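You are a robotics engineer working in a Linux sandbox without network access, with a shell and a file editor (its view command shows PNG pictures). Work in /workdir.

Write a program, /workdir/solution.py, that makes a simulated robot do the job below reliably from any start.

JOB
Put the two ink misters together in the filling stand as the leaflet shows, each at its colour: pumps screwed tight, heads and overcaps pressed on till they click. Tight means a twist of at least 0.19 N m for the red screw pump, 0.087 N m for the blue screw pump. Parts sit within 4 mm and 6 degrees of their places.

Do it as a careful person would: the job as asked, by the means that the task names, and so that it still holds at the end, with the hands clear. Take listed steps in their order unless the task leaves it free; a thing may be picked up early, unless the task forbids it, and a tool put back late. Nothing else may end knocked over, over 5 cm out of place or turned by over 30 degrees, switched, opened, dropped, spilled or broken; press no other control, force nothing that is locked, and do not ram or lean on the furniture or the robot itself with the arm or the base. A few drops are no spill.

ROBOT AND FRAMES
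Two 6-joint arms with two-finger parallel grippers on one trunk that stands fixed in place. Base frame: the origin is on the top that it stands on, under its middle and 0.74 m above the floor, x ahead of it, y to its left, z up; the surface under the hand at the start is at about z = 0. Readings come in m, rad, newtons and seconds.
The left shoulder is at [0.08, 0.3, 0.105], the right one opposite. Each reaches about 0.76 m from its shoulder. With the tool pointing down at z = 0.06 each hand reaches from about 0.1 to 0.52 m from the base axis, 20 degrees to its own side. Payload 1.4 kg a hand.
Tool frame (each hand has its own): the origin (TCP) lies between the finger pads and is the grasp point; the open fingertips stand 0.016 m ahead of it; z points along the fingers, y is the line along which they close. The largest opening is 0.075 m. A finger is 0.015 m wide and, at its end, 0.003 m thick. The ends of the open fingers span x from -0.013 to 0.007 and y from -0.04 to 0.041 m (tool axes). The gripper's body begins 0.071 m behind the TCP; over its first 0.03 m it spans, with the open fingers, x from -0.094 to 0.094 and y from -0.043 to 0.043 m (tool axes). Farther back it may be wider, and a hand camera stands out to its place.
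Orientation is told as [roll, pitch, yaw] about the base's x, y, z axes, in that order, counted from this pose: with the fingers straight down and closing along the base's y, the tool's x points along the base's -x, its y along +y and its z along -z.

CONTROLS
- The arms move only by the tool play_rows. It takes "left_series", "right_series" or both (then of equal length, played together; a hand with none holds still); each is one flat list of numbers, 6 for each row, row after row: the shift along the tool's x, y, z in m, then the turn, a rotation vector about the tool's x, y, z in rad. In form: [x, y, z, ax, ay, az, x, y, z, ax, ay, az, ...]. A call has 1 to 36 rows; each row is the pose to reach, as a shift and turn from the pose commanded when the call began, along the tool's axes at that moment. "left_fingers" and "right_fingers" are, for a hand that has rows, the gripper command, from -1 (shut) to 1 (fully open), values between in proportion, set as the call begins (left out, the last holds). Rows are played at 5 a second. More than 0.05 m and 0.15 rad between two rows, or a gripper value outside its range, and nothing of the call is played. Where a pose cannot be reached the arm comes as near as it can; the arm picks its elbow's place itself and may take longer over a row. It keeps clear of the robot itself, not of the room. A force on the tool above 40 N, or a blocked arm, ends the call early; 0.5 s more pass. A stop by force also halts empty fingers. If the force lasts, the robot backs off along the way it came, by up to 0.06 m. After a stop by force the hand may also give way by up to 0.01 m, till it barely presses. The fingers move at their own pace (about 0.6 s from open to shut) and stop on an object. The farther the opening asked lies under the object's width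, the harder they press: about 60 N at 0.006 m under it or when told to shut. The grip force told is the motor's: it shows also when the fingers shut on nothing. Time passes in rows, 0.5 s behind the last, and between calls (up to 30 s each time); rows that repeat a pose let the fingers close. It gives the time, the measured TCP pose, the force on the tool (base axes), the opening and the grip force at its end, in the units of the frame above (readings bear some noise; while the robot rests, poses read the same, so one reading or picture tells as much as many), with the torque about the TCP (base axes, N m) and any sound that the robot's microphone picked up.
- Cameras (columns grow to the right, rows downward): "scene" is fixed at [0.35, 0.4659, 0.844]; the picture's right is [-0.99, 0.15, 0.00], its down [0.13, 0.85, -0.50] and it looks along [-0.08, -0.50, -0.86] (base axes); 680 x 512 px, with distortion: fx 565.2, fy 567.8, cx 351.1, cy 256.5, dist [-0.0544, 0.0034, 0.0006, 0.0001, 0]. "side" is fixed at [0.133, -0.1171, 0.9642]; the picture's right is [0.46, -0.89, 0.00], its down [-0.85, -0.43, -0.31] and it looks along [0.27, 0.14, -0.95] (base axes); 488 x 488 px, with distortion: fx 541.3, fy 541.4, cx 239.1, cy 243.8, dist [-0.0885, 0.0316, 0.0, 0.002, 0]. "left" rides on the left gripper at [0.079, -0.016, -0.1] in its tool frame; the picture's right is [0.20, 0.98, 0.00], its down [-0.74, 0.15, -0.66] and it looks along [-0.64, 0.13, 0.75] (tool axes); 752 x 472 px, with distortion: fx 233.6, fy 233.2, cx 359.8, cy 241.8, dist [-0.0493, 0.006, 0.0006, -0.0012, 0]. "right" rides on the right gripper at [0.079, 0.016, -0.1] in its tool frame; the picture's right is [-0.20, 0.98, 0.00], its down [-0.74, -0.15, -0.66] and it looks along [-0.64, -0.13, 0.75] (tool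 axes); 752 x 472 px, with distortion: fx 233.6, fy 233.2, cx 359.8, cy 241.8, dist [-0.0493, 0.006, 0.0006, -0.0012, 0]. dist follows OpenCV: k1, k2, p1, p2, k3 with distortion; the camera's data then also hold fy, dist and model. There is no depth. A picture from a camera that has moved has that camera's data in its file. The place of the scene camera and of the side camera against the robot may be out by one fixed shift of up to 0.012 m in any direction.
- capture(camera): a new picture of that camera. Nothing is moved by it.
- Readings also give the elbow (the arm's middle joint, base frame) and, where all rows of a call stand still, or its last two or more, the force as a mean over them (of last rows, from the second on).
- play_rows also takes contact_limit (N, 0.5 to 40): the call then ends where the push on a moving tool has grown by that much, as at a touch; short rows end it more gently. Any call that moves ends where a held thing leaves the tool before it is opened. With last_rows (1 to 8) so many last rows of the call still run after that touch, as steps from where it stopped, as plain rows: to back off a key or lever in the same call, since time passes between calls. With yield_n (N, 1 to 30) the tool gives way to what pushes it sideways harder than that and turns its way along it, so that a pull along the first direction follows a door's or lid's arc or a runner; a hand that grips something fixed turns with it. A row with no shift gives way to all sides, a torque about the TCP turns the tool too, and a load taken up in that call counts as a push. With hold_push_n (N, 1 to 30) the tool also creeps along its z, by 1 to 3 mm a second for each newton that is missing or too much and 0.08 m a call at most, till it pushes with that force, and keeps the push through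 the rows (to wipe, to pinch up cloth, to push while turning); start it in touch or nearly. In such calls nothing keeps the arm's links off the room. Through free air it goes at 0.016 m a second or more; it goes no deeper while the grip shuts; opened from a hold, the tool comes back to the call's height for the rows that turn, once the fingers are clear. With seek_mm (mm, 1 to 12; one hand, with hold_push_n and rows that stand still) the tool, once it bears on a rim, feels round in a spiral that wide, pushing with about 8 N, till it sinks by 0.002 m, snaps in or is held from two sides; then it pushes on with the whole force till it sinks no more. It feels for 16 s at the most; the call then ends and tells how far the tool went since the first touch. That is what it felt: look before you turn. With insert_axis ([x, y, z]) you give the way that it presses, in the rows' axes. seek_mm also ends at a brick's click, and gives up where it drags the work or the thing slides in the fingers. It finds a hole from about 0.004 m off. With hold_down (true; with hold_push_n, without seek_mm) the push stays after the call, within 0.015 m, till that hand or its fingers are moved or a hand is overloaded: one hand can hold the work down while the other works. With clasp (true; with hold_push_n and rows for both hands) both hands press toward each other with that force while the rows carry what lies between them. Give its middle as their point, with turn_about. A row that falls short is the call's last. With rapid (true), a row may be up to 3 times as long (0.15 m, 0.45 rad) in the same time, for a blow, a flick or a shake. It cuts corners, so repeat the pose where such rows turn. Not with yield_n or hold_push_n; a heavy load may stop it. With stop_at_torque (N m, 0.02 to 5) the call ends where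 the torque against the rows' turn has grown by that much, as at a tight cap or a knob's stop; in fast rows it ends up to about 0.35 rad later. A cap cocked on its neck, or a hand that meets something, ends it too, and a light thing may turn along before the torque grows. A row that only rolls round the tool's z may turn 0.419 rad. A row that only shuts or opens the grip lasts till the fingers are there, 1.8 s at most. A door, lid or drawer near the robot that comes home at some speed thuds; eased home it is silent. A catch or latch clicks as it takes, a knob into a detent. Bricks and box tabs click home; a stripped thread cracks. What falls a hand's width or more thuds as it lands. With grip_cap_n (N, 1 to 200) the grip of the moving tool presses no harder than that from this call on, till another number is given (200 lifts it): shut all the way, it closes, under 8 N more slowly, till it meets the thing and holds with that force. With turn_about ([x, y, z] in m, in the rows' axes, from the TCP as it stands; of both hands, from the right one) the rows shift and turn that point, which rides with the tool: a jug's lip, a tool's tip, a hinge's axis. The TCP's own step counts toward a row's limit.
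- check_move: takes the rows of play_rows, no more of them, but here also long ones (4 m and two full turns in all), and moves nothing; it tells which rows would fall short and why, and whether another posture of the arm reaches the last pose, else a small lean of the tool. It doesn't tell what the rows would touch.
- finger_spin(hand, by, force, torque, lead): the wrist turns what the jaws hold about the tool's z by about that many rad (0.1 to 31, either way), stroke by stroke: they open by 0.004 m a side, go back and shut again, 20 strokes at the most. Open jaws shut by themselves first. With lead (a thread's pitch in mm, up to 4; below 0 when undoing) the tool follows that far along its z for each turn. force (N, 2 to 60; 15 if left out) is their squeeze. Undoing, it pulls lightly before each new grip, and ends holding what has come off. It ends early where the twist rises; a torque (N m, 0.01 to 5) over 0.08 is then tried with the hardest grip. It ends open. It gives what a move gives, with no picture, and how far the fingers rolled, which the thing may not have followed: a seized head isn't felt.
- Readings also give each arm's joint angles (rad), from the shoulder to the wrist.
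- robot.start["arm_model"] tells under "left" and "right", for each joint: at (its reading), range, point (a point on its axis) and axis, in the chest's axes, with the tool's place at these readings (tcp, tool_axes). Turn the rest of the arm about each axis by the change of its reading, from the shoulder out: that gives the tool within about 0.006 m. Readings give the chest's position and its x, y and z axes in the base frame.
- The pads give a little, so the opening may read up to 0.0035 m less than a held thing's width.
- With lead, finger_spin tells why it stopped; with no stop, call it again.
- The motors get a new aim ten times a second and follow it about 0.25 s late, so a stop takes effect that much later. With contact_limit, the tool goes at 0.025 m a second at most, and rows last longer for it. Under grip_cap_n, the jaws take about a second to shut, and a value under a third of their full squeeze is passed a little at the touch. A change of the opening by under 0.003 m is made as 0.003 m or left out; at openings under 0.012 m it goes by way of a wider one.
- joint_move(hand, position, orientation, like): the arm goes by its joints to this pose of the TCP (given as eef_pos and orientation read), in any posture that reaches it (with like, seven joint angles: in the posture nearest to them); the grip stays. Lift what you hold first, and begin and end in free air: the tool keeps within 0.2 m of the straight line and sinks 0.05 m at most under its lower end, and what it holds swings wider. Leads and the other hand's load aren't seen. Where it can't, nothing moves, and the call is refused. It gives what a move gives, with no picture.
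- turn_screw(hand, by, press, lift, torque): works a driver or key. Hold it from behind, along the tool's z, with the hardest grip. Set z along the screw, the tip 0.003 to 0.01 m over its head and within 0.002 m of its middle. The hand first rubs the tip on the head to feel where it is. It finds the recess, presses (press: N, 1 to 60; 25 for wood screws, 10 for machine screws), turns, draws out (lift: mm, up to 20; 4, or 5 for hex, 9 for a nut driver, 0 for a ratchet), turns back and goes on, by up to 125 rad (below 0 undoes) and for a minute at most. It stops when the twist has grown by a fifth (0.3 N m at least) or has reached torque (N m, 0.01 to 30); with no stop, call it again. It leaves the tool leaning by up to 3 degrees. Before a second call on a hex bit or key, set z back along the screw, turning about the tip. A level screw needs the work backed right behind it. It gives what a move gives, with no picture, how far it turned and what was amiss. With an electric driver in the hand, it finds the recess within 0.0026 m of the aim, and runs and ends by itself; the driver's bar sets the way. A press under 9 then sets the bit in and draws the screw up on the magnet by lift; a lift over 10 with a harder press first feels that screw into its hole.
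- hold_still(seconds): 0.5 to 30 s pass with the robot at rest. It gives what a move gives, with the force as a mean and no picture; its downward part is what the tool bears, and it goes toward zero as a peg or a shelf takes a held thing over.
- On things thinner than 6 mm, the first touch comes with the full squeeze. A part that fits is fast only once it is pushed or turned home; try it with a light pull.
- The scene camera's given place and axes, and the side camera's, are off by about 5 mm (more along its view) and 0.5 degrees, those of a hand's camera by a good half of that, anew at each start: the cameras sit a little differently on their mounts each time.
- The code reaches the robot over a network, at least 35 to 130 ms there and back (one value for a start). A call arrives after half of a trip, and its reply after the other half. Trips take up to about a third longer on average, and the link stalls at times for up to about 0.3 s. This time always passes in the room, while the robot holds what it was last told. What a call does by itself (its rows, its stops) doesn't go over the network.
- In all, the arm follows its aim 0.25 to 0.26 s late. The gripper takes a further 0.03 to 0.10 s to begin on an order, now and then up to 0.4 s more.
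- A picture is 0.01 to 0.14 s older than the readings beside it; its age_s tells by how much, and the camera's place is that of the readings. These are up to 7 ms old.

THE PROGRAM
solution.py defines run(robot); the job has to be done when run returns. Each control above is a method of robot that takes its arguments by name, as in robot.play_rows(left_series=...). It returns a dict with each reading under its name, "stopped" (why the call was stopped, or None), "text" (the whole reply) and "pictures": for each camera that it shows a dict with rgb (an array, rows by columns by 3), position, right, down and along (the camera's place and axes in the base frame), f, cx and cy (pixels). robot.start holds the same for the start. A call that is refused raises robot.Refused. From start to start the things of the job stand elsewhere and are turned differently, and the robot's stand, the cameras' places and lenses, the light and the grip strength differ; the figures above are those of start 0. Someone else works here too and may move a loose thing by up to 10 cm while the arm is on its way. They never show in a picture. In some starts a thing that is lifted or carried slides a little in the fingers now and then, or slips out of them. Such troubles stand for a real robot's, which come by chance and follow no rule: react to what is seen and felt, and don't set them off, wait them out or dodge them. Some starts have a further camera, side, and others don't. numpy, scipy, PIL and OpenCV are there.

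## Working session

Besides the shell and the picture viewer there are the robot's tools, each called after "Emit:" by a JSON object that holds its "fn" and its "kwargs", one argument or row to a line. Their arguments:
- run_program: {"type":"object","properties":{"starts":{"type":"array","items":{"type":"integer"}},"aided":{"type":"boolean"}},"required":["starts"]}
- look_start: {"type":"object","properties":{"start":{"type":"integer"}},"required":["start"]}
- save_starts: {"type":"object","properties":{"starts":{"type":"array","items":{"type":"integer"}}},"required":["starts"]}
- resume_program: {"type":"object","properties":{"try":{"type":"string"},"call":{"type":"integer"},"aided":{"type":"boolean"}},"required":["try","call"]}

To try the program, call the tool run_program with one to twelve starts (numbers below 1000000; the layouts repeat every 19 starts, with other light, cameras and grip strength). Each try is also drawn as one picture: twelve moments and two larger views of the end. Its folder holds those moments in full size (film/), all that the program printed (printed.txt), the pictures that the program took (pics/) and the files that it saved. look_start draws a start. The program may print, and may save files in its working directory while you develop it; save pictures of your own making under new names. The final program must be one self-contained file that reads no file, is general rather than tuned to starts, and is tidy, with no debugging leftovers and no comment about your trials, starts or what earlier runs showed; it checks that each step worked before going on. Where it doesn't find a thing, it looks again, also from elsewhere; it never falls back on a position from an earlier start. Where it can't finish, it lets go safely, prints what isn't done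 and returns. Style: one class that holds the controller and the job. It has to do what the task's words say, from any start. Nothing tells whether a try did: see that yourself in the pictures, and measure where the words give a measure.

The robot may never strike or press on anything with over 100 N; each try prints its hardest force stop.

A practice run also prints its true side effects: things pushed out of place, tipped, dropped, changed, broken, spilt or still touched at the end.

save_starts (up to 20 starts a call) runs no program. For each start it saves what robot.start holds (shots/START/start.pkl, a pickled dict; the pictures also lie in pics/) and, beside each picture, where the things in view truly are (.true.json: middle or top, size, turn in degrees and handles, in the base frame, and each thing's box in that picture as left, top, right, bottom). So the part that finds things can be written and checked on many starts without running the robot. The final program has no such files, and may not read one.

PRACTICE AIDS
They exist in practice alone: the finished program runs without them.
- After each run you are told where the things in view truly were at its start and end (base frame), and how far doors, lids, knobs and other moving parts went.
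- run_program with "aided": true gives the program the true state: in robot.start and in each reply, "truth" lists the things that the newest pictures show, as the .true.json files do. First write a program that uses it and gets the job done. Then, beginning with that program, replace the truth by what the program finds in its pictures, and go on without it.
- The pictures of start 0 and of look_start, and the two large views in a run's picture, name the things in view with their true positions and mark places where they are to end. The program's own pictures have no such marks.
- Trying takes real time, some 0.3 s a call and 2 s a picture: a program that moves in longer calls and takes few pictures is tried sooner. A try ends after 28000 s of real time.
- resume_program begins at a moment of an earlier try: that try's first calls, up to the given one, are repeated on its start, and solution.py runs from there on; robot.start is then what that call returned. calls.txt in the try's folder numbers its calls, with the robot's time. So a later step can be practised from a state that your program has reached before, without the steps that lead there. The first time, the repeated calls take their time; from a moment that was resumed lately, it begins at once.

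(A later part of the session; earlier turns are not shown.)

```bash
cd /workdir && cat devbase.py | sed -n 1,200p
```

```text
import sys,pickle,time,os,traceback,functools
sys.path.insert(0,'/workdir')
import mister as M
from mister import *
np.set_printoptions(precision=1,suppress=True,linewidth=220)
KNOWN=('time_s','chest','taken','truth','head pan')+tuple(h+'_'+k for h in HANDS for k in ('eef','ori','force','mo','op','grip','joint','elb','mean'))+('left joints allow','right joints allow')
KIND={'stand':'stand','bottle':'bottle','pump':'pump','head':'head','overcap':'cap','rack':'rack'}
MID={'stand':15,'bottle':43,'pump':-16.5,'head':6.5,'cap':15.5,'rack':37}
def fmt(x):
    if isinstance(x,Record) and hasattr(x,'kind'): return name_of(x).replace(' ','_')
    if isinstance(x,Record): return '.'
    if isinstance(x,np.ndarray): return '.' if x.size>3 else str(x*1000)
    if isinstance(x,float): return '%.4g'%x
    return str(x)[:60]
class Saver(pickle.Pickler):
    def persistent_id(s,o):
        if isinstance(o,np.ndarray) and o.dtype==np.uint8 and o.ndim==3: return s.ids.get(id(o))
class Loader(pickle.Unpickler):
    def persistent_load(s,pid):
        im=np.load(pid[0]+'.npy'); return blur(im,0.7) if pid[1] else im
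def load(path): return Loader(open(path,'rb')).load()
class Dev(M.Misters):
    patience=2
    def __init__(s,robot):
        s.f=open('log.txt','w'); s.n=0; s.depth=0; s.tr={}; s.errs=[]; s.t0=time.time()
        super().__init__(robot)
    def say(s,*a): print(' '*s.depth+' '.join(str(x) for x in a),file=s.f,flush=True)
    def call(s,name,**k):
        s.n+=1
        try: r=super().call(name,**k)
        except RuntimeError: s.n-=0; raise
        for t in r.get('truth') or []: s.tr[t['name']]=t
        extra=[l for l in r['text'].split('\n') if not l.startswith(KNOWN)]
        if extra or r['stopped']: s.say('[%d %s]'%(s.n,name),r['stopped'],str(extra)[:300])
        return r
    def look(s,h,*a,**k):
        v=super().look(h,*a,**k); v.n=s.n; v.path=os.path.abspath('ck/%d'%s.n); os.makedirs('ck',exist_ok=True); np.save(v.path,v.rgb); v.truth=s.now.get('truth')
        s.say('look #%d call %d'%(v.number,s.n),h,'' if v.slack<1 else 'UNGAUGED',[name_of(t) for t in s.things.values() if t.missed==v.number] or '')
        s.dump('v%d.pkl'%v.number,dict(view=v,things=s.things,room=s.room,held=s.held))
        return v
    def dump(s,name,d):
        os.makedirs('ck',exist_ok=True); p=Saver(open('ck/'+name,'wb')); p.ids={}
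        for v in s.views:
            if hasattr(v,'path'): p.ids[id(v.rgb)]=(v.path,0); p.ids[id(v.smooth)]=(v.path,1)
        p.dump(d)
    def checkpoint(s):
        d={k:v for k,v in vars(s).items() if k not in ('robot','f')}; d['now']=dict(d['now'],pictures=None); s.dump('s%d.pkl'%s.n,d)
    def true(s,th):
        """true foot and axis in the job's frame"""
        def get(th):
            for n,t in s.tr.items():
                if KIND.get(n.split()[-1])==th.kind and (th.colour is None or n.startswith(th.colour)): return t
        t,st=get(th),s.things.get(('stand',None))
        if not t or st is None or st.t is None or not get(st): return ''
        w=(st.t-get(st)['centre'])*[1,1,0]; ax=(about(2,np.radians(t['yaw']))@about(1,np.radians(t['tilt'])))[:,2]
        return 'TRUE %s t%s y%.0f'%((np.array(t['centre'])+w-ax*MID[th.kind]/1000)*1000,t['tilt'],t['yaw'])
    def where(s,th): return '%s %s t%.1f %s'%(name_of(th),th.t*1000,np.degrees(np.arccos(np.clip(th.r[2,2],-1,1))),s.true(th))
    def st(s,h):
        p,r=s.pose(h); return 'p %s l%.0f F %s Mz %s op %.1f g%.0f'%(p*1000,np.degrees(np.arccos(-r[2,2])),np.array(s.now[h+'_force']),s.now[h+'_moment'][2],s.now[h+'_opening']*1000,s.now[h+'_grip_force'])
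    def survey(s):
        if not s.views: super().survey()
    def advance(s):
        s.checkpoint(); s.say('== CK %d t=%.0f real %.0f'%(s.n,s.now['time_s'],time.time()-s.t0),name_of(min([p for p in s.undone() if p.kind==s.undone()[0].kind],key=lambda p:p.put_off)))
        try: super().advance()
        except (TypeError,ValueError,KeyError,IndexError,AttributeError,NameError) as e: s.say(traceback.format_exc()); s.errs.append('%d:CRASH %r'%(s.n,e)); raise
        except RuntimeError as e: s.say('!! ',e); s.errs.append('%d:%s'%(s.n,e)); assert len(s.errs)<s.patience,'patience'; raise
    def check_hold(s,view):
        h=s.held; t0,r0,seen=h.t,h.r,h.seen; del FITS[:]; super().check_hold(view)
        s.say('hold',*(['SLID',(h.t-t0)*1000,np.degrees(turn_of(h.r@r0.T))] if np.linalg.norm(h.t-t0)>0.001 or np.linalg.norm(turn_of(h.r@r0.T))>0.02 else []),'sup',' '.join('%.2f'%f.support for f in FITS),'/%d'%FITS[0].expected,s.where(carried(h,*view.tool)))
    def follow(s,th,view):
        t0=th.t; del FITS[:]
        try: super().follow(th,view)
        finally: s.say('follow d',(th.t-t0)*1000,'sup',' '.join('%.2f'%f.support for f in FITS),s.where(th))
    def inspect(s,h,th):
        try: super().inspect(h,th)
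        finally: s.say('inspect sup %.2f/%d'%(FITS[-1].support,FITS[-1].expected),s.where(th),s.rel(th))
    def rel(s,th):
        if th.kind!='pump' or not s.tr: return ''
        y=(s.tr[th.colour+' screw pump']['yaw']-s.tr[th.colour+' spray bottle']['yaw'])%360; y0=vars(th).setdefault('y0',y)
        return 'REL %d'%((y-y0+180)%360-180)
    def find(s,th):
        super().find(th); s.say('found',s.where(th))
    def place(s,h,goal,*a):
        n=s.n; super().place(h,goal,*a); s.say('place',s.n-n,'calls err',(s.pose(h)[0]-true_chain(s.arms[h],goal)[0])*1000)
    def glide(s,h,p,r,*a,**k):
        super().glide(h,p,r,*a,**k); s.say('glide',s.n,'err',(s.pose(h)[0]-p)*1000,s.st(h))
FITS=[]
_fit=M.fit_thing
def fit_thing(*a,**k):
    f=_fit(*a,**k); FITS.append(f); del FITS[:-8]; return f
M.fit_thing=fit_thing
def traced(name,state):
    base=getattr(M.Misters,name)
    def f(s,*a,**k):
        if not state: s.say(name,*map(fmt,a))
        s.depth+=1
        try: r=base(s,*a,**k)
        finally: s.depth-=1
        if state: s.say(name,s.n,*map(fmt,a),*([] if r is None else ['->',fmt(r)]),s.st(a[0]))
        return r
    setattr(Dev,name,f)
for n in 'tug nudge pick put set_aside aim enter press_home screw tell_ends look_at sweep recover release'.split():
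    if hasattr(M.Misters,n): traced(n,0)
for n in 'grip swing push fly stroke'.split(): traced(n,1)
def resume(robot,run,n,cls=Dev):
    s=cls.__new__(cls); s.robot=robot; s.f=open('log.txt','w'); vars(s).update(load('/workdir/runs/%s/ck/s%d.pkl'%(run,n))); s.depth=0; s.t0=time.time(); s.errs=[]
    for th in list(s.things.values())+s.room:
        if not (th.kind=='bottle'): th.pieces=SHAPES[th.kind]
        if not hasattr(th,'tried'): th.tried=th.troubles; th.put_off=0; th.clicked=th is s.current and s.clicked
    for th in list(s.things.values())+s.room: vars(th).setdefault('joined',False)
    if len(s.room)==4: s.room.insert(2,make_thing('leaflet',None,s.room[1].t))
    vars(s).pop('undone',None); vars(s).setdefault('sweeps',1)
    return s
def go(s):
    try: s.work()
    except Exception: traceback.print_exc(file=s.f); print(traceback.format_exc()[-300:])
    s.checkpoint(); print('calls',s.n,'t %.0f'%s.now['time_s'],'; '.join(s.errs)[:400])
import re,random
class Drop(Dev):
    """opens the fingers on the way, to practise what follows a slip"""
    def plan(s,n,kinds=None):
        seed=int(re.search(r'start(\d+)',os.getcwd())[1]); g=random.Random(seed)
        keys=g.sample([k for k in product(PARTS,HOLES) if not kinds or k[0] in kinds],n)
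        s.drops={k:(g.choice(['lift','carry','carry']),g.uniform(0.1,1)) for k in keys}; s.phase=None; s.say('DROPS',s.drops)
        M.ENTRIES['pump'][1]=M.ENTRIES['pump'][1][:5]+(0.02 if seed%2 else 0.0017,)
    def pick(s,part):
        s.phase='lift'
        try: super().pick(part)
        finally: s.phase=None
    def carry(s,stance):
        s.phase='carry'
        try: super().carry(stance)
        finally: s.phase=None
    def play(s,hand,postures,**o):
        key=s.held and (s.held.thing.kind,s.held.thing.colour)
        if key and hand==s.held.hand and not o and key in s.drops and s.drops[key][0]==s.phase:
            ph,f=s.drops.pop(key); f=0.4+0.6*f if ph=='lift' else f
            super().play(hand,postures[:max(1,int(f*len(postures)))])
            s.say('DROP',key,ph,'%.2f'%f,s.st(hand)); s.errs.append('DROP %s %s %s'%(key[1],key[0],ph)); s.patience+=1
            s.grip(hand,s.held.width+0.012); s.grip(hand,0,20); s.arms[hand].adrift=True
            raise RuntimeError('dropped')
        super().play(hand,postures,**o)
```

```bash
cd /workdir && ls runs | tail -60 | tr '\n' ' '; echo; for r in runs/07[0-9]_* runs/08[0-9]_*; do [ -f $r/log.txt ] && grep -h '^!!' $r/log.txt; done | sed 's/red\|blue//' | sort | uniq -c | sort -rn; ls runs/07[0-9]_*/log.txt runs/08[0-9]_*/log.txt | wc -l
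```

```text
059_start36 060_start38 060_start39 060_start40 060_start41 060_start42 061_start43 061_start44 061_start45 061_start46 061_start47 062_start46 063_start46 064_start46 065_start46 066_start46 067_start46 068_start46 069_start46 070_start46 071_start46 072_start46 073_start48 073_start49 073_start50 073_start51 073_start52 073_start53 073_start54 073_start55 079_start48 080_start1009 080_start1011 080_start1021 080_start1031 080_start1036 080_start1057 080_start1064 080_start1074 081_start1011 081_start1027 081_start1039 081_start1059 081_start1066 081_start1069 081_start1073 081_start1090 082_start56 082_start57 082_start58 082_start59 082_start60 082_start61 082_start62 082_start63 082_start64 082_start65 083_start58 083_start59 083_start63 
      9 !!  things have moved
      5 !!  the  head isn't seen where it was
      5 !!  the  cap isn't seen where it was
      5 !!  the  bottle isn't seen where it was
      2 !!  the left arm was stopped: stopped in row 7 (left hand): the held thing left the tool; the commanded pose is now the measu one
      2 !!  the left arm was stopped: stopped in row 6 (left hand): the held thing left the tool; the commanded pose is now the measu one
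      1 !!  there is no room to get at the  cap
      1 !!  the left arm was stopped: stopped in row 9 (left hand): the held thing left the tool; the commanded pose is now the measu one
      1 !!  the left arm was stopped: stopped in row 8 (left hand): the held thing left the tool; the commanded pose is now the measu one
      1 !!  the left arm was stopped: stopped in row 11 (left hand): the held thing left the tool; the commanded pose is now the measu one
      1 !!  the fingers don't come to the  cap
      1 !!  the  head isn't seen on its place
      1 !!  the  bottle doesn't go in
30
```

```bash
cd /workdir && ls runs/082_start59 && wc -l runs/082_start5[6-9]/calls.txt runs/082_start6*/calls.txt && awk 'NR>=95 && NR<=420' runs/082_start59/calls.txt | cut -c1-110 | awk '{print}' | head -60
```

```text
calls.txt
film
film.png
pics
printed.txt
solution.py
   518 runs/082_start56/calls.txt
   523 runs/082_start57/calls.txt
   594 runs/082_start58/calls.txt
   706 runs/082_start59/calls.txt
   490 runs/082_start60/calls.txt
   486 runs/082_start61/calls.txt
   488 runs/082_start62/calls.txt
   625 runs/082_start63/calls.txt
   478 runs/082_start64/calls.txt
   522 runs/082_start65/calls.txt
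  5430 total
95 224.5 s play_rows
96 227.8 s play_rows
97 230.8 s play_rows
98 230.9 s capture
99 233.7 s play_rows
100 239.9 s play_rows
101 246.1 s play_rows
102 246.2 s capture
103 248.3 s play_rows
104 248.4 s capture
105 251.2 s play_rows
106 251.3 s capture
107 255.0 s play_rows
108 258.7 s play_rows
109 258.8 s capture
110 260.6 s play_rows
111 266.8 s play_rows
112 273.0 s play_rows
113 279.2 s play_rows
114 279.3 s capture
115 282.0 s play_rows
116 282.1 s capture
117 282.3 s capture
118 285.1 s play_rows
119 291.3 s play_rows
120 297.5 s play_rows
121 303.8 s play_rows
122 303.9 s capture
123 306.2 s play_rows
124 308.2 s play_rows
125 310.2 s play_rows
126 310.3 s capture
127 312.0 s play_rows
128 315.6 s play_rows
129 315.7 s capture
130 317.9 s play_rows
131 322.1 s play_rows
132 325.8 s play_rows
133 325.9 s capture
134 328.1 s play_rows
135 334.3 s play_rows
136 337.5 s play_rows
137 339.1 s play_rows
138 343.7 s play_rows
139 345.3 s play_rows
140 346.9 s play_rows
141 351.7 s play_rows
142 351.8 s capture
143 358.2 s play_rows
144 361.4 s play_rows
145 363.0 s play_rows
146 367.6 s play_rows
147 369.2 s play_rows
148 370.8 s play_rows
149 375.6 s play_rows
150 375.7 s capture
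151 382.1 s play_rows
152 385.3 s play_rows
153 386.9 s play_rows
154 391.5 s play_rows
```

```bash
cd /workdir && cat > /tmp/e.py <<'E'
import re,glob
for f in sorted(glob.glob('/workdir/runs/0[678]*/log.txt')):
    L=open(f).read().split('\n'); out=[]; cur=None
    for l in L:
        s=l.strip()
        if s.startswith('enter'):
            cur=[s,0]; out.append(cur)
        elif s.startswith('aim') and cur and l.startswith('  aim'): cur[1]+=1
        elif s.startswith('=='): cur=None
    bad=[(a,n) for a,n in out if n>1]
    if bad: print(f.split('/')[-2],bad)
E
python3 /tmp/e.py
```

```text
070_start46 [('enter 0 0.038 0.0006 0.008 0 0.003', 6), ('enter 0 0.038 0.0006 0.008 0 0.003', 5)]
072_start46 [('enter 0 0.127 0.0012 0.007 0 0.002', 2), ('enter 0 0.111 0.0006 0.008 0 0.0017', 2)]
073_start51 [('enter 0 0.098 0.0006 0.005 7 0.0017', 3)]
073_start54 [('enter 0 0.098 0.0006 0.005 7 0.0017', 2)]
073_start55 [('enter 0 0.098 0.0006 0.005 7 0.0017', 3), ('enter 0 0.119 0.0004 0.008 0 0.0017', 3)]
080_start1009 [('enter 0 0.098 0.0006 0.005 7 0.0017', 3)]
080_start1031 [('enter 0 0.119 0.0004 0.008 0 0.0017', 4)]
080_start1036 [('enter 0 0.098 0.0006 0.005 7 0.0017', 3)]
080_start1064 [('enter 0 0.119 0.0004 0.008 0 0.0017', 2)]
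081_start1039 [('enter 0 0.098 0.0006 0.005 7 0.0017', 3)]
081_start1073 [('enter 0 0.098 0.0006 0.005 7 0.0017', 2), ('enter 0 0.098 0.0006 0.005 7 0.0017', 4)]
083_start63 [('enter 0 0.111 0.0006 0.008 0 0.0017', 2)]
```

```bash
cd /workdir && cat > /tmp/e.py <<'E'
import re,glob,sys
for run in ['073_start51','073_start54','073_start55','080_start1009','080_start1036','081_start1039','081_start1073']:
    L=open(f'/workdir/runs/{run}/log.txt').read().split('\n')
    i=0
    while i<len(L):
        if L[i].strip().startswith('enter 0 0.098'):
            j=i+1
            while not L[j].strip().startswith(('release','==','!!')): j+=1
            seg=L[i:j]
            if sum(l.startswith('  aim') for l in seg)>1:
                print('#####',run)
                last=None
                for k,l in enumerate(seg):
                    s=l.strip()
                    if s.startswith('hold'): last=s
                    if s.startswith('follow'): lf=s
                    if s.startswith('swing') and last: print('   ',last[:130]); print('   ',lf[:130]); last=None
                    if s.startswith(('push','tug','swing')): print('   ',s[:130])
            i=j
        i+=1
E
python3 /tmp/e.py | head -190
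```

```text
##### 073_start51
    hold sup 0.85 /35 red pump [327.2  45.  105.4] t0.9 TRUE [326.4  45.1 105.5] t1 y-40
    follow d [ 0.1 -0.3  0. ] sup 0.88 red bottle [327.1  45.4  12. ] t0.1 TRUE [327.2  46.3  12. ] t0 y167
    swing 137 right [ 5.9 -0.2 19. ] 0.01244 p [325.3  44.  117. ] l30 F [-1.  -2.2  1.4] Mz 0.01 op 26.5 g16
    push 138 right . 7 p [325.4  43.  115.9] l30 F [0.2 0.  7.5] Mz -0.03 op 26.5 g16
    push 139 right . 0 p [325.1  44.5 116.6] l30 F [-0.8 -0.2 -1.1] Mz 0.0 op 26.5 g16
    tug
    swing 141 right [ 5.9 -0.2 19. ] -0.008 p [325.2  44.1 124.9] l32 F [ 0.2 -0.8 -1.8] Mz 0.02 op 26.5 g15
    hold sup 0.84 /36 red pump [327.   44.5 105.9] t1.0 TRUE [327.7  44.9 106.5] t2 y-39
    follow d [-0.2  0.1  0. ] sup 0.90 red bottle [327.   45.4  12. ] t0.2 TRUE [327.2  46.3  12. ] t0 y168
    swing 156 right [ 5.8 -0.4 19.2] 0.01294 p [325.1  41.  117. ] l30 F [-2.1 -1.2  1.1] Mz 0.01 op 26.5 g16
    push 157 right . 7 p [323.5  41.6 116.2] l30 F [-0.2  1.1  7.8] Mz 0.0 op 26.5 g15
    push 158 right . 0 p [324.6  42.2 117. ] l30 F [-0.2  0.2 -0.1] Mz 0.02 op 26.5 g16
    tug
    swing 160 right [ 5.8 -0.4 19.2] -0.008 p [325.   41.3 126. ] l32 F [ 0.4  0.9 -0.8] Mz 0.01 op 26.5 g15
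    hold sup 0.84 /35 red pump [328.   46.1 102.9] t0.7 TRUE [328.4  46.1 103.5] t1 y-39
    follow d [-0.1  0.   0. ] sup 0.90 red bottle [327.2  45.4  12.1] t0.2 TRUE [328.2  46.3  12. ] t0 y168
    swing 167 right [ 6.  -0.3 19.3] 0.009855 p [325.2  42.4 113.8] l30 F [-1.  -0.8  1. ] Mz -0.04 op 26.5 g15
    push 168 right . 7 p [324.4  42.4 113. ] l30 F [ 0.4  1.9 10.7] Mz -0.02 op 26.5 g15
    push 169 right . 0 p [324.4  43.5 114.2] l30 F [0.  0.  0.2] Mz 0.03 op 26.5 g15
##### 073_start54
    hold sup 0.80 /28 red pump [197.5  73.5 103.7] t0.8 TRUE [197.4  74.  103.5] t1 y-40
    follow d [ 0.  -0.1  0. ] sup 0.88 red bottle [198.   73.5  12. ] t0.1 TRUE [198.2  74.2  12. ] t0 y16
    swing 121 right [ 6.4 -0.4 18.8] 0.01074 p [195.9  70.5 117.3] l30 F [-0.5 -0.3  1.9] Mz 0.01 op 25.4 g15
    push 122 right . 7 p [197.6  70.1 115.8] l30 F [ 0.5 -0.2 10.8] Mz -0.01 op 25.4 g15
    push 123 right . 0 p [197.3  71.7 117.3] l30 F [-1.4 -1.5 -0.6] Mz -0.01 op 25.4 g15
    tug
    swing 125 right [ 6.4 -0.4 18.8] -0.008 p [197.8  71.  122.5] l31 F [-0.4  1.  -0.7] Mz -0.01 op 25.4 g15
    hold sup 0.79 /27 red pump [197.1  73.9 104. ] t0.9 TRUE [197.4  74.  104.5] t1 y-40
    follow d [-0.1 -0.   0. ] sup 0.88 red bottle [197.7  73.3  12. ] t0.1 TRUE [197.2  74.2  12. ] t0 y17
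    swing 138 right [ 6.3 -0.3 19. ] 0.011 p [194.9  70.3 114.1] l29 F [ 1.  -0.8  1.5] Mz -0.02 op 25.4 g15
    push 139 right . 7 p [196.1  69.3 113.2] l29 F [ 0.1 -0.4  9.7] Mz -0.03 op 25.4 g15
    push 140 right . 0 p [195.1  70.7 114.8] l30 F [ 0.6 -0.3  2.7] Mz 0.0 op 25.4 g15
##### 073_start55
    hold sup 0.85 /28 red pump [303.2  86.2 103.9] t0.8 TRUE [303.4  85.9 104.5] t1 y-41
    follow d [-0. -0.  0.] sup 0.88 red bottle [303.3  86.7  12. ] t0.0 TRUE [303.1  87.1  12. ] t0 y16
    swing 135 right [ 5.4  0.4 17.8] 0.01094 p [302.5  84.1 115. ] l30 F [-2.7 -2.8  1.7] Mz 0.01 op 26.1 g16
    push 136 right . 7 p [301.9  83.9 113.7] l30 F [-0.9 -0.5  7.5] Mz -0.05 op 26.1 g17
    push 137 right . 0 p [303.2  85.  115.8] l30 F [-0.7 -0.1 -0.6] Mz 0.01 op 26.1 g16
    tug
    swing 139 right [ 5.4  0.4 17.8] -0.008 p [302.9  85.  121.7] l31 F [ 0.2  0.7 -1.2] Mz -0.01 op 26.1 g16
    hold sup 0.84 /28 red pump [303.1  86.3 104.3] t0.8 TRUE [303.4  85.9 104.5] t1 y-42
    follow d [0.  0.1 0. ] sup 0.88 red bottle [303.6  86.9  12. ] t0.0 TRUE [304.1  87.1  12. ] t0 y16
    swing 145 right [ 5.2  0.3 17.3] 0.0113 p [302.1  83.4 115.5] l30 F [-2.6 -2.7  0.8] Mz 0.0 op 26.1 g16
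    push 146 right . 7 p [300.5  83.4 113.7] l29 F [0.5 0.5 9. ] Mz -0.03 op 26.1 g16
    push 147 right . 0 p [301.6  84.7 115.6] l30 F [-1.6 -1.1  0.1] Mz 0.01 op 26.1 g16
    tug
    swing 149 right [ 5.2  0.3 17.3] -0.008 p [302.6  84.  122.5] l31 F [-0.1 -0.3 -1.7] Mz -0.01 op 26.1 g16
    hold sup 0.84 /26 red pump [304.3  88.3 103.7] t0.9 TRUE [304.4  87.9 104.5] t1 y-42
    follow d [-0.1 -0.   0. ] sup 0.89 red bottle [303.6  87.2  12. ] t0.1 TRUE [304.1  87.1  12. ] t0 y16
    swing 154 right [ 4.9  0.5 17.3] 0.01074 p [302.   84.7 111.7] l29 F [-1.7 -2.4  0.9] Mz -0.01 op 26.1 g16
    push 155 right . 7 p [300.6  85.  110.6] l29 F [ 0.2  0.4 10. ] Mz -0.02 op 26.1 g16
    push 156 right . 0 p [302.3  84.8 112.5] l29 F [-1.2 -1.2 -1.1] Mz 0.01 op 26.1 g16
##### 080_start1009
    hold sup 0.82 /31 red pump [321.1  45.  103.9] t0.8 TRUE [321.4  44.9 104.5] t1 y-59
    follow d [ 0.1 -0.1  0. ] sup 0.88 red bottle [321.4  44.1  12. ] t0.0 TRUE [322.3  44.1  12. ] t0 y-119
    swing 126 right [ 6.8  0.5 20.3] 0.01089 p [319.2  41.  118.3] l30 F [-1.3 -2.8  2.2] Mz -0.01 op 25.5 g17
    push 127 right . 7 p [318.5  40.9 117.5] l30 F [0.8 1.4 9.5] Mz -0.03 op 25.5 g17
    push 128 right . 0 p [320.2  41.6 118.8] l30 F [-1.4 -1.2  1.1] Mz 0.0 op 25.5 g18
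    tug
    swing 130 right [ 6.8  0.5 20.3] -0.008 p [320.1  41.3 126.5] l31 F [0.8 1.1 0. ] Mz -0.04 op 25.5 g17
    hold sup 0.81 /31 red pump [321.3  43.2 102.1] t0.7 TRUE [321.4  42.9 102.5] t1 y-59
    follow d [0. 0. 0.] sup 0.87 red bottle [321.6  44.4  12. ] t0.0 TRUE [322.3  45.1  12. ] t0 y-119
    swing 141 right [ 6.8  0.8 20.5] 0.009121 p [319.9  40.4 118.7] l31 F [-1.9 -1.9  1.5] Mz 0.0 op 25.5 g17
    push 142 right . 7 p [319.8  40.5 117.4] l30 F [-0.5 -0.5  9.6] Mz -0.01 op 25.5 g17
    push 143 right . 0 p [321.2  41.  119.1] l31 F [ 0.9 -0.3  0.5] Mz 0.01 op 25.5 g17
    tug
    swing 145 right [ 6.8  0.8 20.5] -0.008 p [320.   41.8 124.8] l32 F [ 0.3  0.4 -1.2] Mz -0.01 op 25.5 g17
    hold sup 0.80 /30 red pump [322.3  45.5 104.4] t0.8 TRUE [322.4  45.9 104.5] t1 y-58
    follow d [0.  0.1 0. ] sup 0.88 red bottle [321.9  44.7  12. ] t0.1 TRUE [322.3  45.1  12. ] t0 y-119
    swing 154 right [ 6.8  0.7 20.4] 0.0114 p [320.5  41.1 115.5] l30 F [-1.4 -0.6  1.7] Mz -0.02 op 25.5 g17
    push 155 right . 7 p [319.3  41.5 114.6] l30 F [0.2 0.5 8.1] Mz -0.02 op 25.5 g17
    push 156 right . 0 p [320.7  41.2 115.7] l30 F [-0.4  0.2 -0.3] Mz 0.02 op 25.5 g16
##### 080_start1036
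    hold sup 0.79 /31 red pump [322.2  49.4 104.4] t0.9 TRUE [322.3  49.  104.5] t1 y-58
    follow d [-0.  -0.1  0. ] sup 0.88 red bottle [322.8  48.7  12. ] t0.1 TRUE [323.1  49.3  12. ] t0 y-157
    swing 140 right [ 4.5 -0.6 20.3] 0.01139 p [320.   47.6 118. ] l20 F [-1.3 -3.4  0.8] Mz 0.01 op 25.6 g14
    push 141 right . 7 p [320.2  47.2 117.1] l20 F [ 1.1  2.2 11.6] Mz 0.0 op 25.6 g15
    push 142 right . 0 p [321.4  46.8 118.5] l20 F [-1.6 -2.8 -0.7] Mz -0.02 op 25.6 g15
    tug
    swing 144 right [ 4.5 -0.6 20.3] -0.008 p [322.1  45.4 127.2] l22 F [0.6 2.3 0.4] Mz 0.0 op 25.6 g14
    hold sup 0.79 /30 red pump [322.3  49.1 104. ] t0.8 TRUE [322.3  49.  104.5] t1 y-58
    follow d [-0.   0.1  0. ] sup 0.88 red bottle [322.7  48.7  12. ] t0.1 TRUE [323.1  49.3  12. ] t0 y-157
    swing 158 right [ 4.6 -0.5 20. ] 0.01095 p [320.7  46.7 118.1] l20 F [-0.4 -1.4  0.5] Mz 0.03 op 25.5 g15
    push 159 right . 7 p [320.3  46.5 117.1] l20 F [ 0.1 -0.3  5.2] Mz 0.01 op 25.5 g15
    push 160 right . 0 p [319.9  47.7 118.3] l20 F [ 0.  -0.5  1.4] Mz -0.04 op 25.5 g15
    tug
    swing 162 right [ 4.6 -0.5 20. ] -0.008 p [321.7  46.3 124.9] l21 F [-0.4  1.  -0.4] Mz -0.02 op 25.5 g15
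    hold sup 0.79 /30 red pump [323.1  49.6 104.2] t0.8 TRUE [323.3  50.  104.5] t1 y-58
    follow d [ 0.1 -0.   0. ] sup 0.88 red bottle [322.8  48.7  12. ] t0.1 TRUE [323.1  49.3  12. ] t0 y-156
    swing 177 right [ 4.4 -0.5 20. ] 0.01124 p [320.6  48.4 115.2] l20 F [-0.4 -0.7  2.9] Mz -0.02 op 25.5 g15
    push 178 right . 7 p [320.5  48.2 113.7] l20 F [ 0.5  0.6 12.6] Mz 0.01 op 25.5 g14
    push 179 right . 0 p [321.9  47.5 115.2] l20 F [-0.2 -2.6  0.4] Mz -0.03 op 25.5 g15
##### 081_start1039
    hold sup 0.84 /29 red pump [326.2  46.  103.5] t0.6 TRUE [326.4  46.  103.5] t1 y-41
    follow d [0.1 0.1 0. ] sup 0.91 red bottle [326.8  45.3  12. ] t0.1 TRUE [327.2  45.2  12. ] t0 y167
    swing 133 right [ 6.3  0.6 20.2] 0.01053 p [323.3  43.7 118.7] l30 F [-1.6 -2.7  1.4] Mz 0.03 op 26.5 g15
    push 134 right . 7 p [323.4  42.9 117.6] l30 F [1.  0.1 8.1] Mz 0.03 op 26.5 g14
    push 135 right . 0 p [325.5  42.7 118.5] l30 F [-0.8  0.6  1.3] Mz 0.0 op 26.5 g14
    tug
    swing 137 right [ 6.3  0.6 20.2] -0.008 p [324.   43.3 131.5] l32 F [ 0.9  1.4 -0.4] Mz 0.01 op 26.5 g15
    hold sup 0.85 /29 red pump [327.2  44.1 104.1] t0.8 TRUE [327.4  44.  104.5] t1 y-41
    follow d [ 0.1 -0.3  0. ] sup 0.91 red bottle [327.2  44.8  12. ] t0.2 TRUE [327.2  45.2  12. ] t0 y165
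    swing 149 right [ 6.5  0.8 20.5] 0.01112 p [325.4  41.4 118.7] l30 F [-2.4 -1.9  2.1] Mz 0.0 op 26.5 g15
    push 150 right . 7 p [325.2  41.4 117.6] l30 F [1.1 0.8 9.4] Mz 0.01 op 26.5 g15
    push 151 right . 0 p [324.6  43.  118.7] l30 F [-0.5 -1.2  0.8] Mz 0.02 op 26.5 g15
    tug
    swing 153 right [ 6.5  0.8 20.5] -0.008 p [324.8  42.6 124.6] l31 F [-0.6  1.  -0.7] Mz 0.01 op 26.5 g15
    hold sup 0.83 /29 red pump [327.8  46.7 104. ] t0.8 TRUE [327.4  47.  104.5] t1 y-41
    follow d [-0.1  0.   0. ] sup 0.91 red bottle [327.3  45.4  12.1] t0.2 TRUE [328.2  46.2  12. ] t0 y165
    swing 163 right [ 6.7  0.7 20.8] 0.01102 p [325.   41.8 115. ] l29 F [-1.1 -0.4  1.9] Mz -0.01 op 26.5 g15
    push 164 right . 7 p [324.8  41.8 114.1] l29 F [-0.3  1.  12.5] Mz -0.03 op 26.5 g15
    push 165 right . 0 p [325.4  42.6 115.7] l30 F [-0.4 -0.6  1.6] Mz 0.03 op 26.5 g14
##### 081_start1073
    hold sup 0.60 0.60 0.48 0.31 0.39 /50 red pump [327.3 144.5 104.7] t1.5 TRUE [329.2 144.1 104.5] t1 y-63
    follow d [0.1 0.1 0. ] sup 0.75 red bottle [327.6 145.   12.1] t0.1 TRUE [328.1 144.4  12. ] t0 y129
    swing 130 left [12.2  0.4 13.3] 0.01174 p [321.6 143.1 114.5] l71 F [-1.1  1.3  3.6] Mz -0.05 op 25.6 g15
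    push 131 left . 7 p [320.3 141.  112. ] l70 F [-1.5 -0.6  7.3] Mz -0.01 op 25.6 g16
    push 132 left . 0 p [322.2 143.  114.2] l71 F [-0.1  0.6  1. ] Mz -0.01 op 25.6 g16
    tug
    swing 134 left [12.2  0.4 13.3] -0.008 p [321.5 144.  121.8] l71 F [ 0.4 -0.1 -0.9] Mz 0.0 op 25.6 g15
    hold sup 0.61 0.62 0.42 0.39 0.01 /47 red pump [328.  143.9 104.5] t1.5 TRUE [329.4 142.9 104.5] t2 y-63
    follow d [-0.2 -0.2  0. ] sup 0.78 red bottle [328.3 144.8  12.2] t0.2 TRUE [329.1 144.4  12. ] t0 y129
    swing 143 left [12.3 -0.1 13.3] 0.0115 p [319.9 141.8 111.2] l70 F [-2.4  1.1  2.5] Mz -0.01 op 25.6 g15
    push 144 left . 7 p [319.9 141.  109.1] l70 F [-1.4  0.1  9.2] Mz -0.03 op 25.6 g15
    push 145 left . 0 p [321.3 142.3 111.7] l70 F [ 0.2 -0.9  1.1] Mz 0.0 op 25.6 g15
##### 081_start1073
    hold sup 0.80 /36 blue pump [326.3  56.2 103.9] t1.2 TRUE [325.2  56.1 103.5] t1 y-70
    follow d [-0.1  0.   0. ] sup 0.88 blue bottle [326.7  56.   12. ] t0.1 TRUE [326.1  56.4  12. ] t0 y165
    swing 236 right [ 7.4 -0.6 19.5] 0.01087 p [323.8  54.9 118.6] l31 F [-1.2 -1.9  1.1] Mz -0.03 op 26.2 g15
    push 237 right . 7 p [324.4  53.5 117. ] l31 F [-1.  -0.4  6.8] Mz 0.02 op 26.2 g16
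    push 238 right . 0 p [324.8  54.8 118.4] l31 F [-0.3 -0.5  1.5] Mz 0.0 op 26.2 g15
    tug
    swing 240 right [ 7.4 -0.6 19.5] -0.008 p [324.8  54.2 124.9] l32 F [ 0.5 -0.2 -1.7] Mz 0.01 op 26.2 g15
    hold sup 0.83 /36 blue pump [326.3  55.4 103.4] t0.9 TRUE [326.5  55.3 103.5] t4 y-70
    follow d [-0.  0.  0.] sup 0.86 blue bottle [326.7  55.8  12. ] t0.1 TRUE [326.1  55.4  12. ] t0 y166
    swing 246 right [ 7.4 -0.4 18.8] 0.01035 p [323.9  53.9 117.5] l31 F [-0.9 -0.7  1.7] Mz 0.01 op 26.2 g15
    push 247 right . 7 p [325.3  52.9 116.4] l31 F [0.5 0.1 8. ] Mz 0.04 op 26.2 g15
    push 248 right . 0 p [323.9  54.9 117.3] l31 F [-0.6 -1.6 -0.1] Mz 0.02 op 26.2 g15
    tug
    swing 250 right [ 7.4 -0.4 18.8] -0.008 p [323.3  54.6 125.4] l32 F [-0.8  1.2 -1.2] Mz 0.0 op 26.2 g15
    hold sup 0.80 /36 blue pump [327.7  56.3 102.5] t0.8 TRUE [328.7  55.8 103.4] t6 y-70
    follow d [ 0.  -0.5  0. ] sup 0.88 blue bottle [327.2  55.6  12. ] t0.1 TRUE [327.1  55.4  12. ] t0 y169
    swing 259 right [ 7.5 -0.4 18.9] 0.009491 p [325.6  54.8 118.4] l31 F [-1.4 -2.   2.6] Mz -0.03 op 26.2 g16
    push 260 right . 7 p [325.8  53.7 115.7] l30 F [0.7 0.9 9.1] Mz 0.0 op 26.2 g16
    push 261 right . 0 p [326.   55.3 117. ] l31 F [0.6 0.4 0.3] Mz 0.01 op 26.2 g15
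    tug
    swing 263 right [ 7.5 -0.4 18.9] -0.008 p [325.9  55.  123. ] l32 F [-0.3  0.4 -1.3] Mz 0.02 op 26.2 g15
    hold sup 0.78 /36 blue pump [327.8  55.4 103.5] t0.9 TRUE [326.4  52.6 103.5] t3 y-69
    follow d [-0.1 -0.4  0. ] sup 0.87 blue bottle [327.1  55.3  12. ] t0.1 TRUE [326.1  55.4  12. ] t0 y169
    swing 274 right [ 7.3 -0.4 18.5] 0.01051 p [326.3  53.  115.3] l30 F [-1.1 -1.4  0.2] Mz -0.01 op 26.2 g15
    push 275 right . 7 p [324.8  53.7 113.6] l30 F [0.2 0.3 9.1] Mz 0.0 op 26.2 g15
    push 276 right . 0 p [325.5  54.4 114.8] l30 F [0.4 1.4 0.7] Mz -0.02 op 26.2 g16
```

```bash
cd /workdir && for s in 56 57 58 59 60 61 62 63 64 65; do echo -n "$s: "; awk '$4=="capture"&&p=="capture"{printf "%s(%ds) ",$1,$2} {p=$4}' runs/082_start$s/calls.txt; echo; done; grep -n joint_move runs/082_start59/calls.txt; ls -la --time-style=full-iso runs/082_start59/pics | sed -n '2,6p;$p'; ls runs/082_start59/pics | grep png | tr '\n' ' ' | head -c 3000; ls -la --time-style=full-iso runs/082_start59
```

```text
56: 123(283s) 237(593s) 418(1078s) 490(1287s) 
57: 125(307s) 235(610s) 408(1039s) 493(1272s) 
58: 127(286s) 258(648s) 280(723s) 466(1224s) 565(1531s) 
59: 117(282s) 213(543s) 225(573s) 244(638s) 259(685s) 270(712s) 289(777s) 313(846s) 329(895s) 342(930s) 353(958s) 370(1011s) 385(1057s) 408(1109s) 418(1127s) 433(1174s) 614(1649s) 677(1868s) 
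60: 125(300s) 216(526s) 380(960s) 466(1203s) 
61: 116(245s) 221(543s) 375(919s) 457(1166s) 
62: 120(284s) 236(599s) 407(1048s) 463(1222s) 
63: 142(323s) 154(353s) 169(399s) 178(414s) 291(726s) 498(1304s) 585(1566s) 
64: 124(298s) 219(541s) 385(973s) 444(1151s) 
65: 127(283s) 236(576s) 401(990s) 489(1224s) 
3:3 3.7 s joint_move
5:5 6.9 s joint_move
557:557 1508.0 s joint_move
drwxr-xr-x 2 agent agent  20480 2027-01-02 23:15:34.458165788 +0000 .
drwxr-xr-x 4 agent agent   4096 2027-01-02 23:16:10.589079412 +0000 ..
-rw-r--r-- 1 agent agent    276 1970-01-01 00:00:00.000000000 +0000 000_left.json
-rw-r--r-- 1 agent agent 419837 1970-01-01 00:00:00.000000000 +0000 000_left.png
-rw-r--r-- 1 agent agent    275 1970-01-01 00:00:00.000000000 +0000 000_right.json
-rw-r--r-- 1 agent agent 438177 1970-01-01 00:00:00.000000000 +0000 768_left.png
000_left.png 000_right.png 000_scene.png 000_side.png 008_left.png 011_left.png 013_left.png 016_left.png 018_left.png 021_left.png 023_left.png 025_left.png 029_right.png 032_right.png 034_right.png 037_right.png 039_right.png 042_right.png 044_right.png 047_right.png 053_left.png 061_left.png 063_left.png 066_left.png 069_left.png 076_left.png 079_left.png 086_left.png 089_left.png 095_left.png 097_left.png 099_left.png 103_left.png 110_left.png 112_left.png 119_left.png 123_right.png 129_right.png 131_right.png 133_right.png 136_right.png 143_right.png 145_right.png 146_right.png 152_right.png 156_right.png 160_right.png 164_left.png 174_left.png 183_left.png 192_left.png 202_left.png 214_left.png 228_left.png 233_right.png 236_right.png 238_right.png 241_right.png 244_right.png 250_right.png 252_right.png 253_right.png 258_right.png 263_right.png 265_right.png 266_right.png 270_right.png 275_right.png 279_right.png 283_right.png 286_right.png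 287_right.png 291_right.png 296_right.png 300_right.png 302_right.png 303_right.png 307_right.png 311_right.png 314_right.png 315_right.png 319_right.png 324_right.png 328_right.png 332_right.png 334_right.png 335_right.png 339_right.png 343_right.png 347_right.png 349_right.png 352_right.png 358_right.png 360_right.png 361_right.png 366_right.png 371_right.png 375_right.png 377_right.png 378_right.png 382_right.png 384_right.png 388_right.png 390_right.png 391_right.png 396_right.png 400_right.png 402_right.png 403_right.png 407_right.png 409_right.png 414_right.png 418_right.png 420_right.png 421_right.png 425_right.png 430_right.png 434_right.png 436_right.png 437_right.png 441_right.png 443_right.png 447_right.png 449_right.png 451_right.png 455_right.png 458_right.png 460_right.png 461_right.png 464_right.png 468_right.png 470_right.png 471_right.png 475_right.png 480_right.png 484_right.png 486_right.png 487_right.png 491_right.png 495_right.png 498_right.png 502_left.png 512_left.png 520_left.png 529_left.png 537_left.png 548_left.png 560_left.png 564_left.png 569_left.png 571_left.png 573_left.png 575_left.png 578_left.png 584_left.png 588_left.png 590_left.png 597_left.png 599_left.png 602_left.png 607_left.png 609_left.png 611_left.png 618_left.png 620_left.png 623_left.png 627_left.png 629_left.png 631_left.png 634_left.png 637_left.png 640_left.png 642_left.png 649_left.png 652_left.png 655_left.png 658_left.png 660_left.png 662_left.png 666_left.png 671_left.png 673_left.png 674_left.png 679_left.png 683_left.png 687_left.png 691_left.png 696_left.png 698_left.png 701_left.png 704_left.png 709_left.png 717_left.png 720_left.png 724_left.png 726_left.png 728_left.png 731_left.png 737_left.png 739_left.png 740_left.png 744_left.png 748_left.png 750_left.png 753_left.png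 756_left.png 760_left.png 768_left.png total 1548
drwxr-xr-x   4 agent agent    4096 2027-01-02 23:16:10.589079412 +0000 .
drwxr-xr-x 173 agent agent    4096 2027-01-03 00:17:55.377214819 +0000 ..
-rw-r--r--   1 agent agent   15313 1970-01-01 00:00:00.000000000 +0000 calls.txt
drwxr-xr-x   2 agent agent    4096 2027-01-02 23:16:10.209079398 +0000 film
-rw-r--r--   1 agent agent 1427382 1970-01-01 00:00:00.000000000 +0000 film.png
drwxr-xr-x   2 agent agent   20480 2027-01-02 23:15:34.458165788 +0000 pics
-rw-r--r--   1 agent agent      31 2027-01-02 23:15:34.597078097 +0000 printed.txt
-rw-r--r--   1 agent agent   98488 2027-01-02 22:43:24.966927295 +0000 solution.py
```

```bash
cd /workdir && sed -n '196,262p' runs/082_start59/calls.txt | awk '{printf "%s:%s(%s) ",$1,substr($4,1,4),$2}'; cat > solution.py <<'E'
def run(robot):
    r = robot.capture(camera="right")
    print({k: r[k] for k in ("right_eef_pos", "right_orientation", "right_opening")} if "right_eef_pos" in r else "")
    for t in r.get("truth") or []:
        if t["name"].startswith("blue") and ("pump" in t["name"] or "bottle" in t["name"]) or "stand" in t["name"]:
            print({k: v for k, v in t.items() if k != "box"})
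E
```

```text
196:play(499.6) 197:play(505.9) 198:capt(506.0) 199:play(508.3) 200:capt(508.4) 201:play(511.1) 202:capt(511.2) 203:play(514.9) 204:play(519.1) 205:capt(519.2) 206:play(520.9) 207:play(527.1) 208:play(533.3) 209:play(539.5) 210:capt(539.6) 211:play(542.6) 212:capt(542.8) 213:capt(543.0) 214:play(545.7) 215:play(551.9) 216:play(558.1) 217:play(564.3) 218:capt(564.4) 219:play(566.8) 220:play(568.5) 221:play(570.6) 222:capt(570.7) 223:play(572.8) 224:capt(572.9) 225:capt(573.1) 226:play(579.4) 227:play(585.6) 228:play(591.8) 229:capt(591.9) 230:play(598.2) 231:play(604.5) 232:play(610.7) 233:capt(610.8) 234:play(617.1) 235:play(623.3) 236:play(629.5) 237:capt(629.6) 238:play(632.1) 239:play(633.9) 240:play(635.9) 241:capt(636.0) 242:play(638.1) 243:capt(638.2) 244:capt(638.4) 245:play(644.7) 246:play(650.9) 247:play(657.1) 248:capt(657.2) 249:play(663.5) 250:play(669.8) 251:play(676.0) 252:capt(676.1) 253:play(678.7) 254:play(680.5) 255:play(682.5) 256:capt(682.6) 257:play(684.7) 258:capt(684.8) 259:capt(685.0) 260:play(691.3) 261:play(697.5) 262:play(703.7) 
```

Emit:
{"fn": "resume_program", "kwargs": {
  "try": "082_start59",
  "call": 266,
  "aided": true
}}

```text
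start 59: the program ran to its end; ended at 710 s after 1 calls; force stops 0; side effects: mister blue pump is still touched; picture: runs/084_start59/film.png
truly, at the start (base frame, m): filling stand middle [0.291, 0.074, 0.023], turned 150.0 degrees; red spray bottle middle [0.455, 0.09, 0.051], turned -100.0 degrees; blue spray bottle middle [0.35, 0.264, 0.051], turned 82.0 degrees; red screw pump middle [0.425, -0.173, 0.066], turned -90.0 degrees; red spray head middle [0.282, -0.033, 0.015], turned -62.0 degrees; red overcap middle [0.367, 0.323, 0.021], turned 123.0 degrees; blue screw pump middle [0.425, -0.107, 0.066], turned -90.0 degrees; blue spray head middle [0.289, 0.206, 0.015], turned 41.0 degrees; blue overcap middle [0.455, 0.02, 0.024], turned -90.0 degrees; pump rack middle [0.425, -0.14, 0.045], turned -90.0 degrees; mister project board middle [0.355, 0.1, 0.004], turned -90.0 degrees; mister leaflet middle [0.625, 0.1, 0.133], turned -90.0 degrees; folded teal t-shirt middle [0.326, -0.704, 0.01], turned -91.0 degrees; folded teal t-shirt middle [0.321, -0.709, 0.03], turned -89.0 degrees
truly, at the end (base frame, m): filling stand middle [0.291, 0.074, 0.023], turned 150.0 degrees; red spray bottle middle [0.328, 0.045, 0.055], turned 81.0 degrees; blue spray bottle middle [0.248, 0.091, 0.055], turned 56.0 degrees; red screw pump middle [0.328, 0.045, 0.072], turned 132.0 degrees; red spray head middle [0.282, -0.033, 0.015], turned -62.0 degrees; red overcap middle [0.364, 0.322, 0.02], turned -148.0 degrees; blue screw pump middle [0.247, 0.09, 0.082], turned -48.0 degrees; blue spray head middle [0.289, 0.206, 0.015], turned 41.0 degrees; blue overcap middle [0.455, 0.02, 0.024], turned -90.0 degrees; mister project board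 middle [0.355, 0.1, 0.004], turned -90.0 degrees; pump rack middle [0.425, -0.14, 0.045], turned -90.0 degrees; mister leaflet middle [0.625, 0.1, 0.133], turned -90.0 degrees

{'name': 'filling stand', 'centre': [0.291, 0.074, 0.023], 'size': [0.17, 0.08, 0.03], 'yaw': 150.0, 'tilt': 0, 'foot_top_z': [0.008, 0.038]}
{'name': 'blue spray bottle', 'centre': [0.248, 0.091, 0.055], 'size': [0.035, 0.035, 0.086], 'yaw': 56.0, 'tilt': 1, 'foot_top_z': [0.012, 0.098]}
{'name': 'blue screw pump', 'centre': [0.247, 0.09, 0.082], 'size': [0.027, 0.027, 0.093], 'yaw': -48.0, 'tilt': 1, 'foot_top_z': [0.035, 0.128]}
```

```bash
cd /workdir && cp solution.py /tmp/probe.py && cp good_v82.py solution.py && sed -n '255,300p' runs/082_start59/calls.txt | awk '{printf "%s:%s(%s) ",$1,substr($4,1,4),$2}'
```

```text
255:play(682.5) 256:capt(682.6) 257:play(684.7) 258:capt(684.8) 259:capt(685.0) 260:play(691.3) 261:play(697.5) 262:play(703.7) 263:capt(703.8) 264:play(706.3) 265:play(708.1) 266:play(710.1) 267:capt(710.2) 268:play(712.3) 269:capt(712.4) 270:capt(712.6) 271:play(718.9) 272:play(725.1) 273:play(731.3) 274:capt(731.4) 275:play(737.7) 276:play(744.0) 277:play(750.2) 278:capt(750.3) 279:play(756.6) 280:play(762.8) 281:play(769.0) 282:capt(769.1) 283:play(771.5) 284:play(773.3) 285:play(775.3) 286:capt(775.4) 287:play(777.5) 288:capt(777.6) 289:capt(777.8) 290:play(784.1) 291:play(790.3) 292:capt(790.4) 293:play(796.7) 294:play(803.0) 295:play(809.1) 296:capt(809.3) 297:play(811.6) 298:play(813.4) 299:play(815.4) 300:capt(815.5) 
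```

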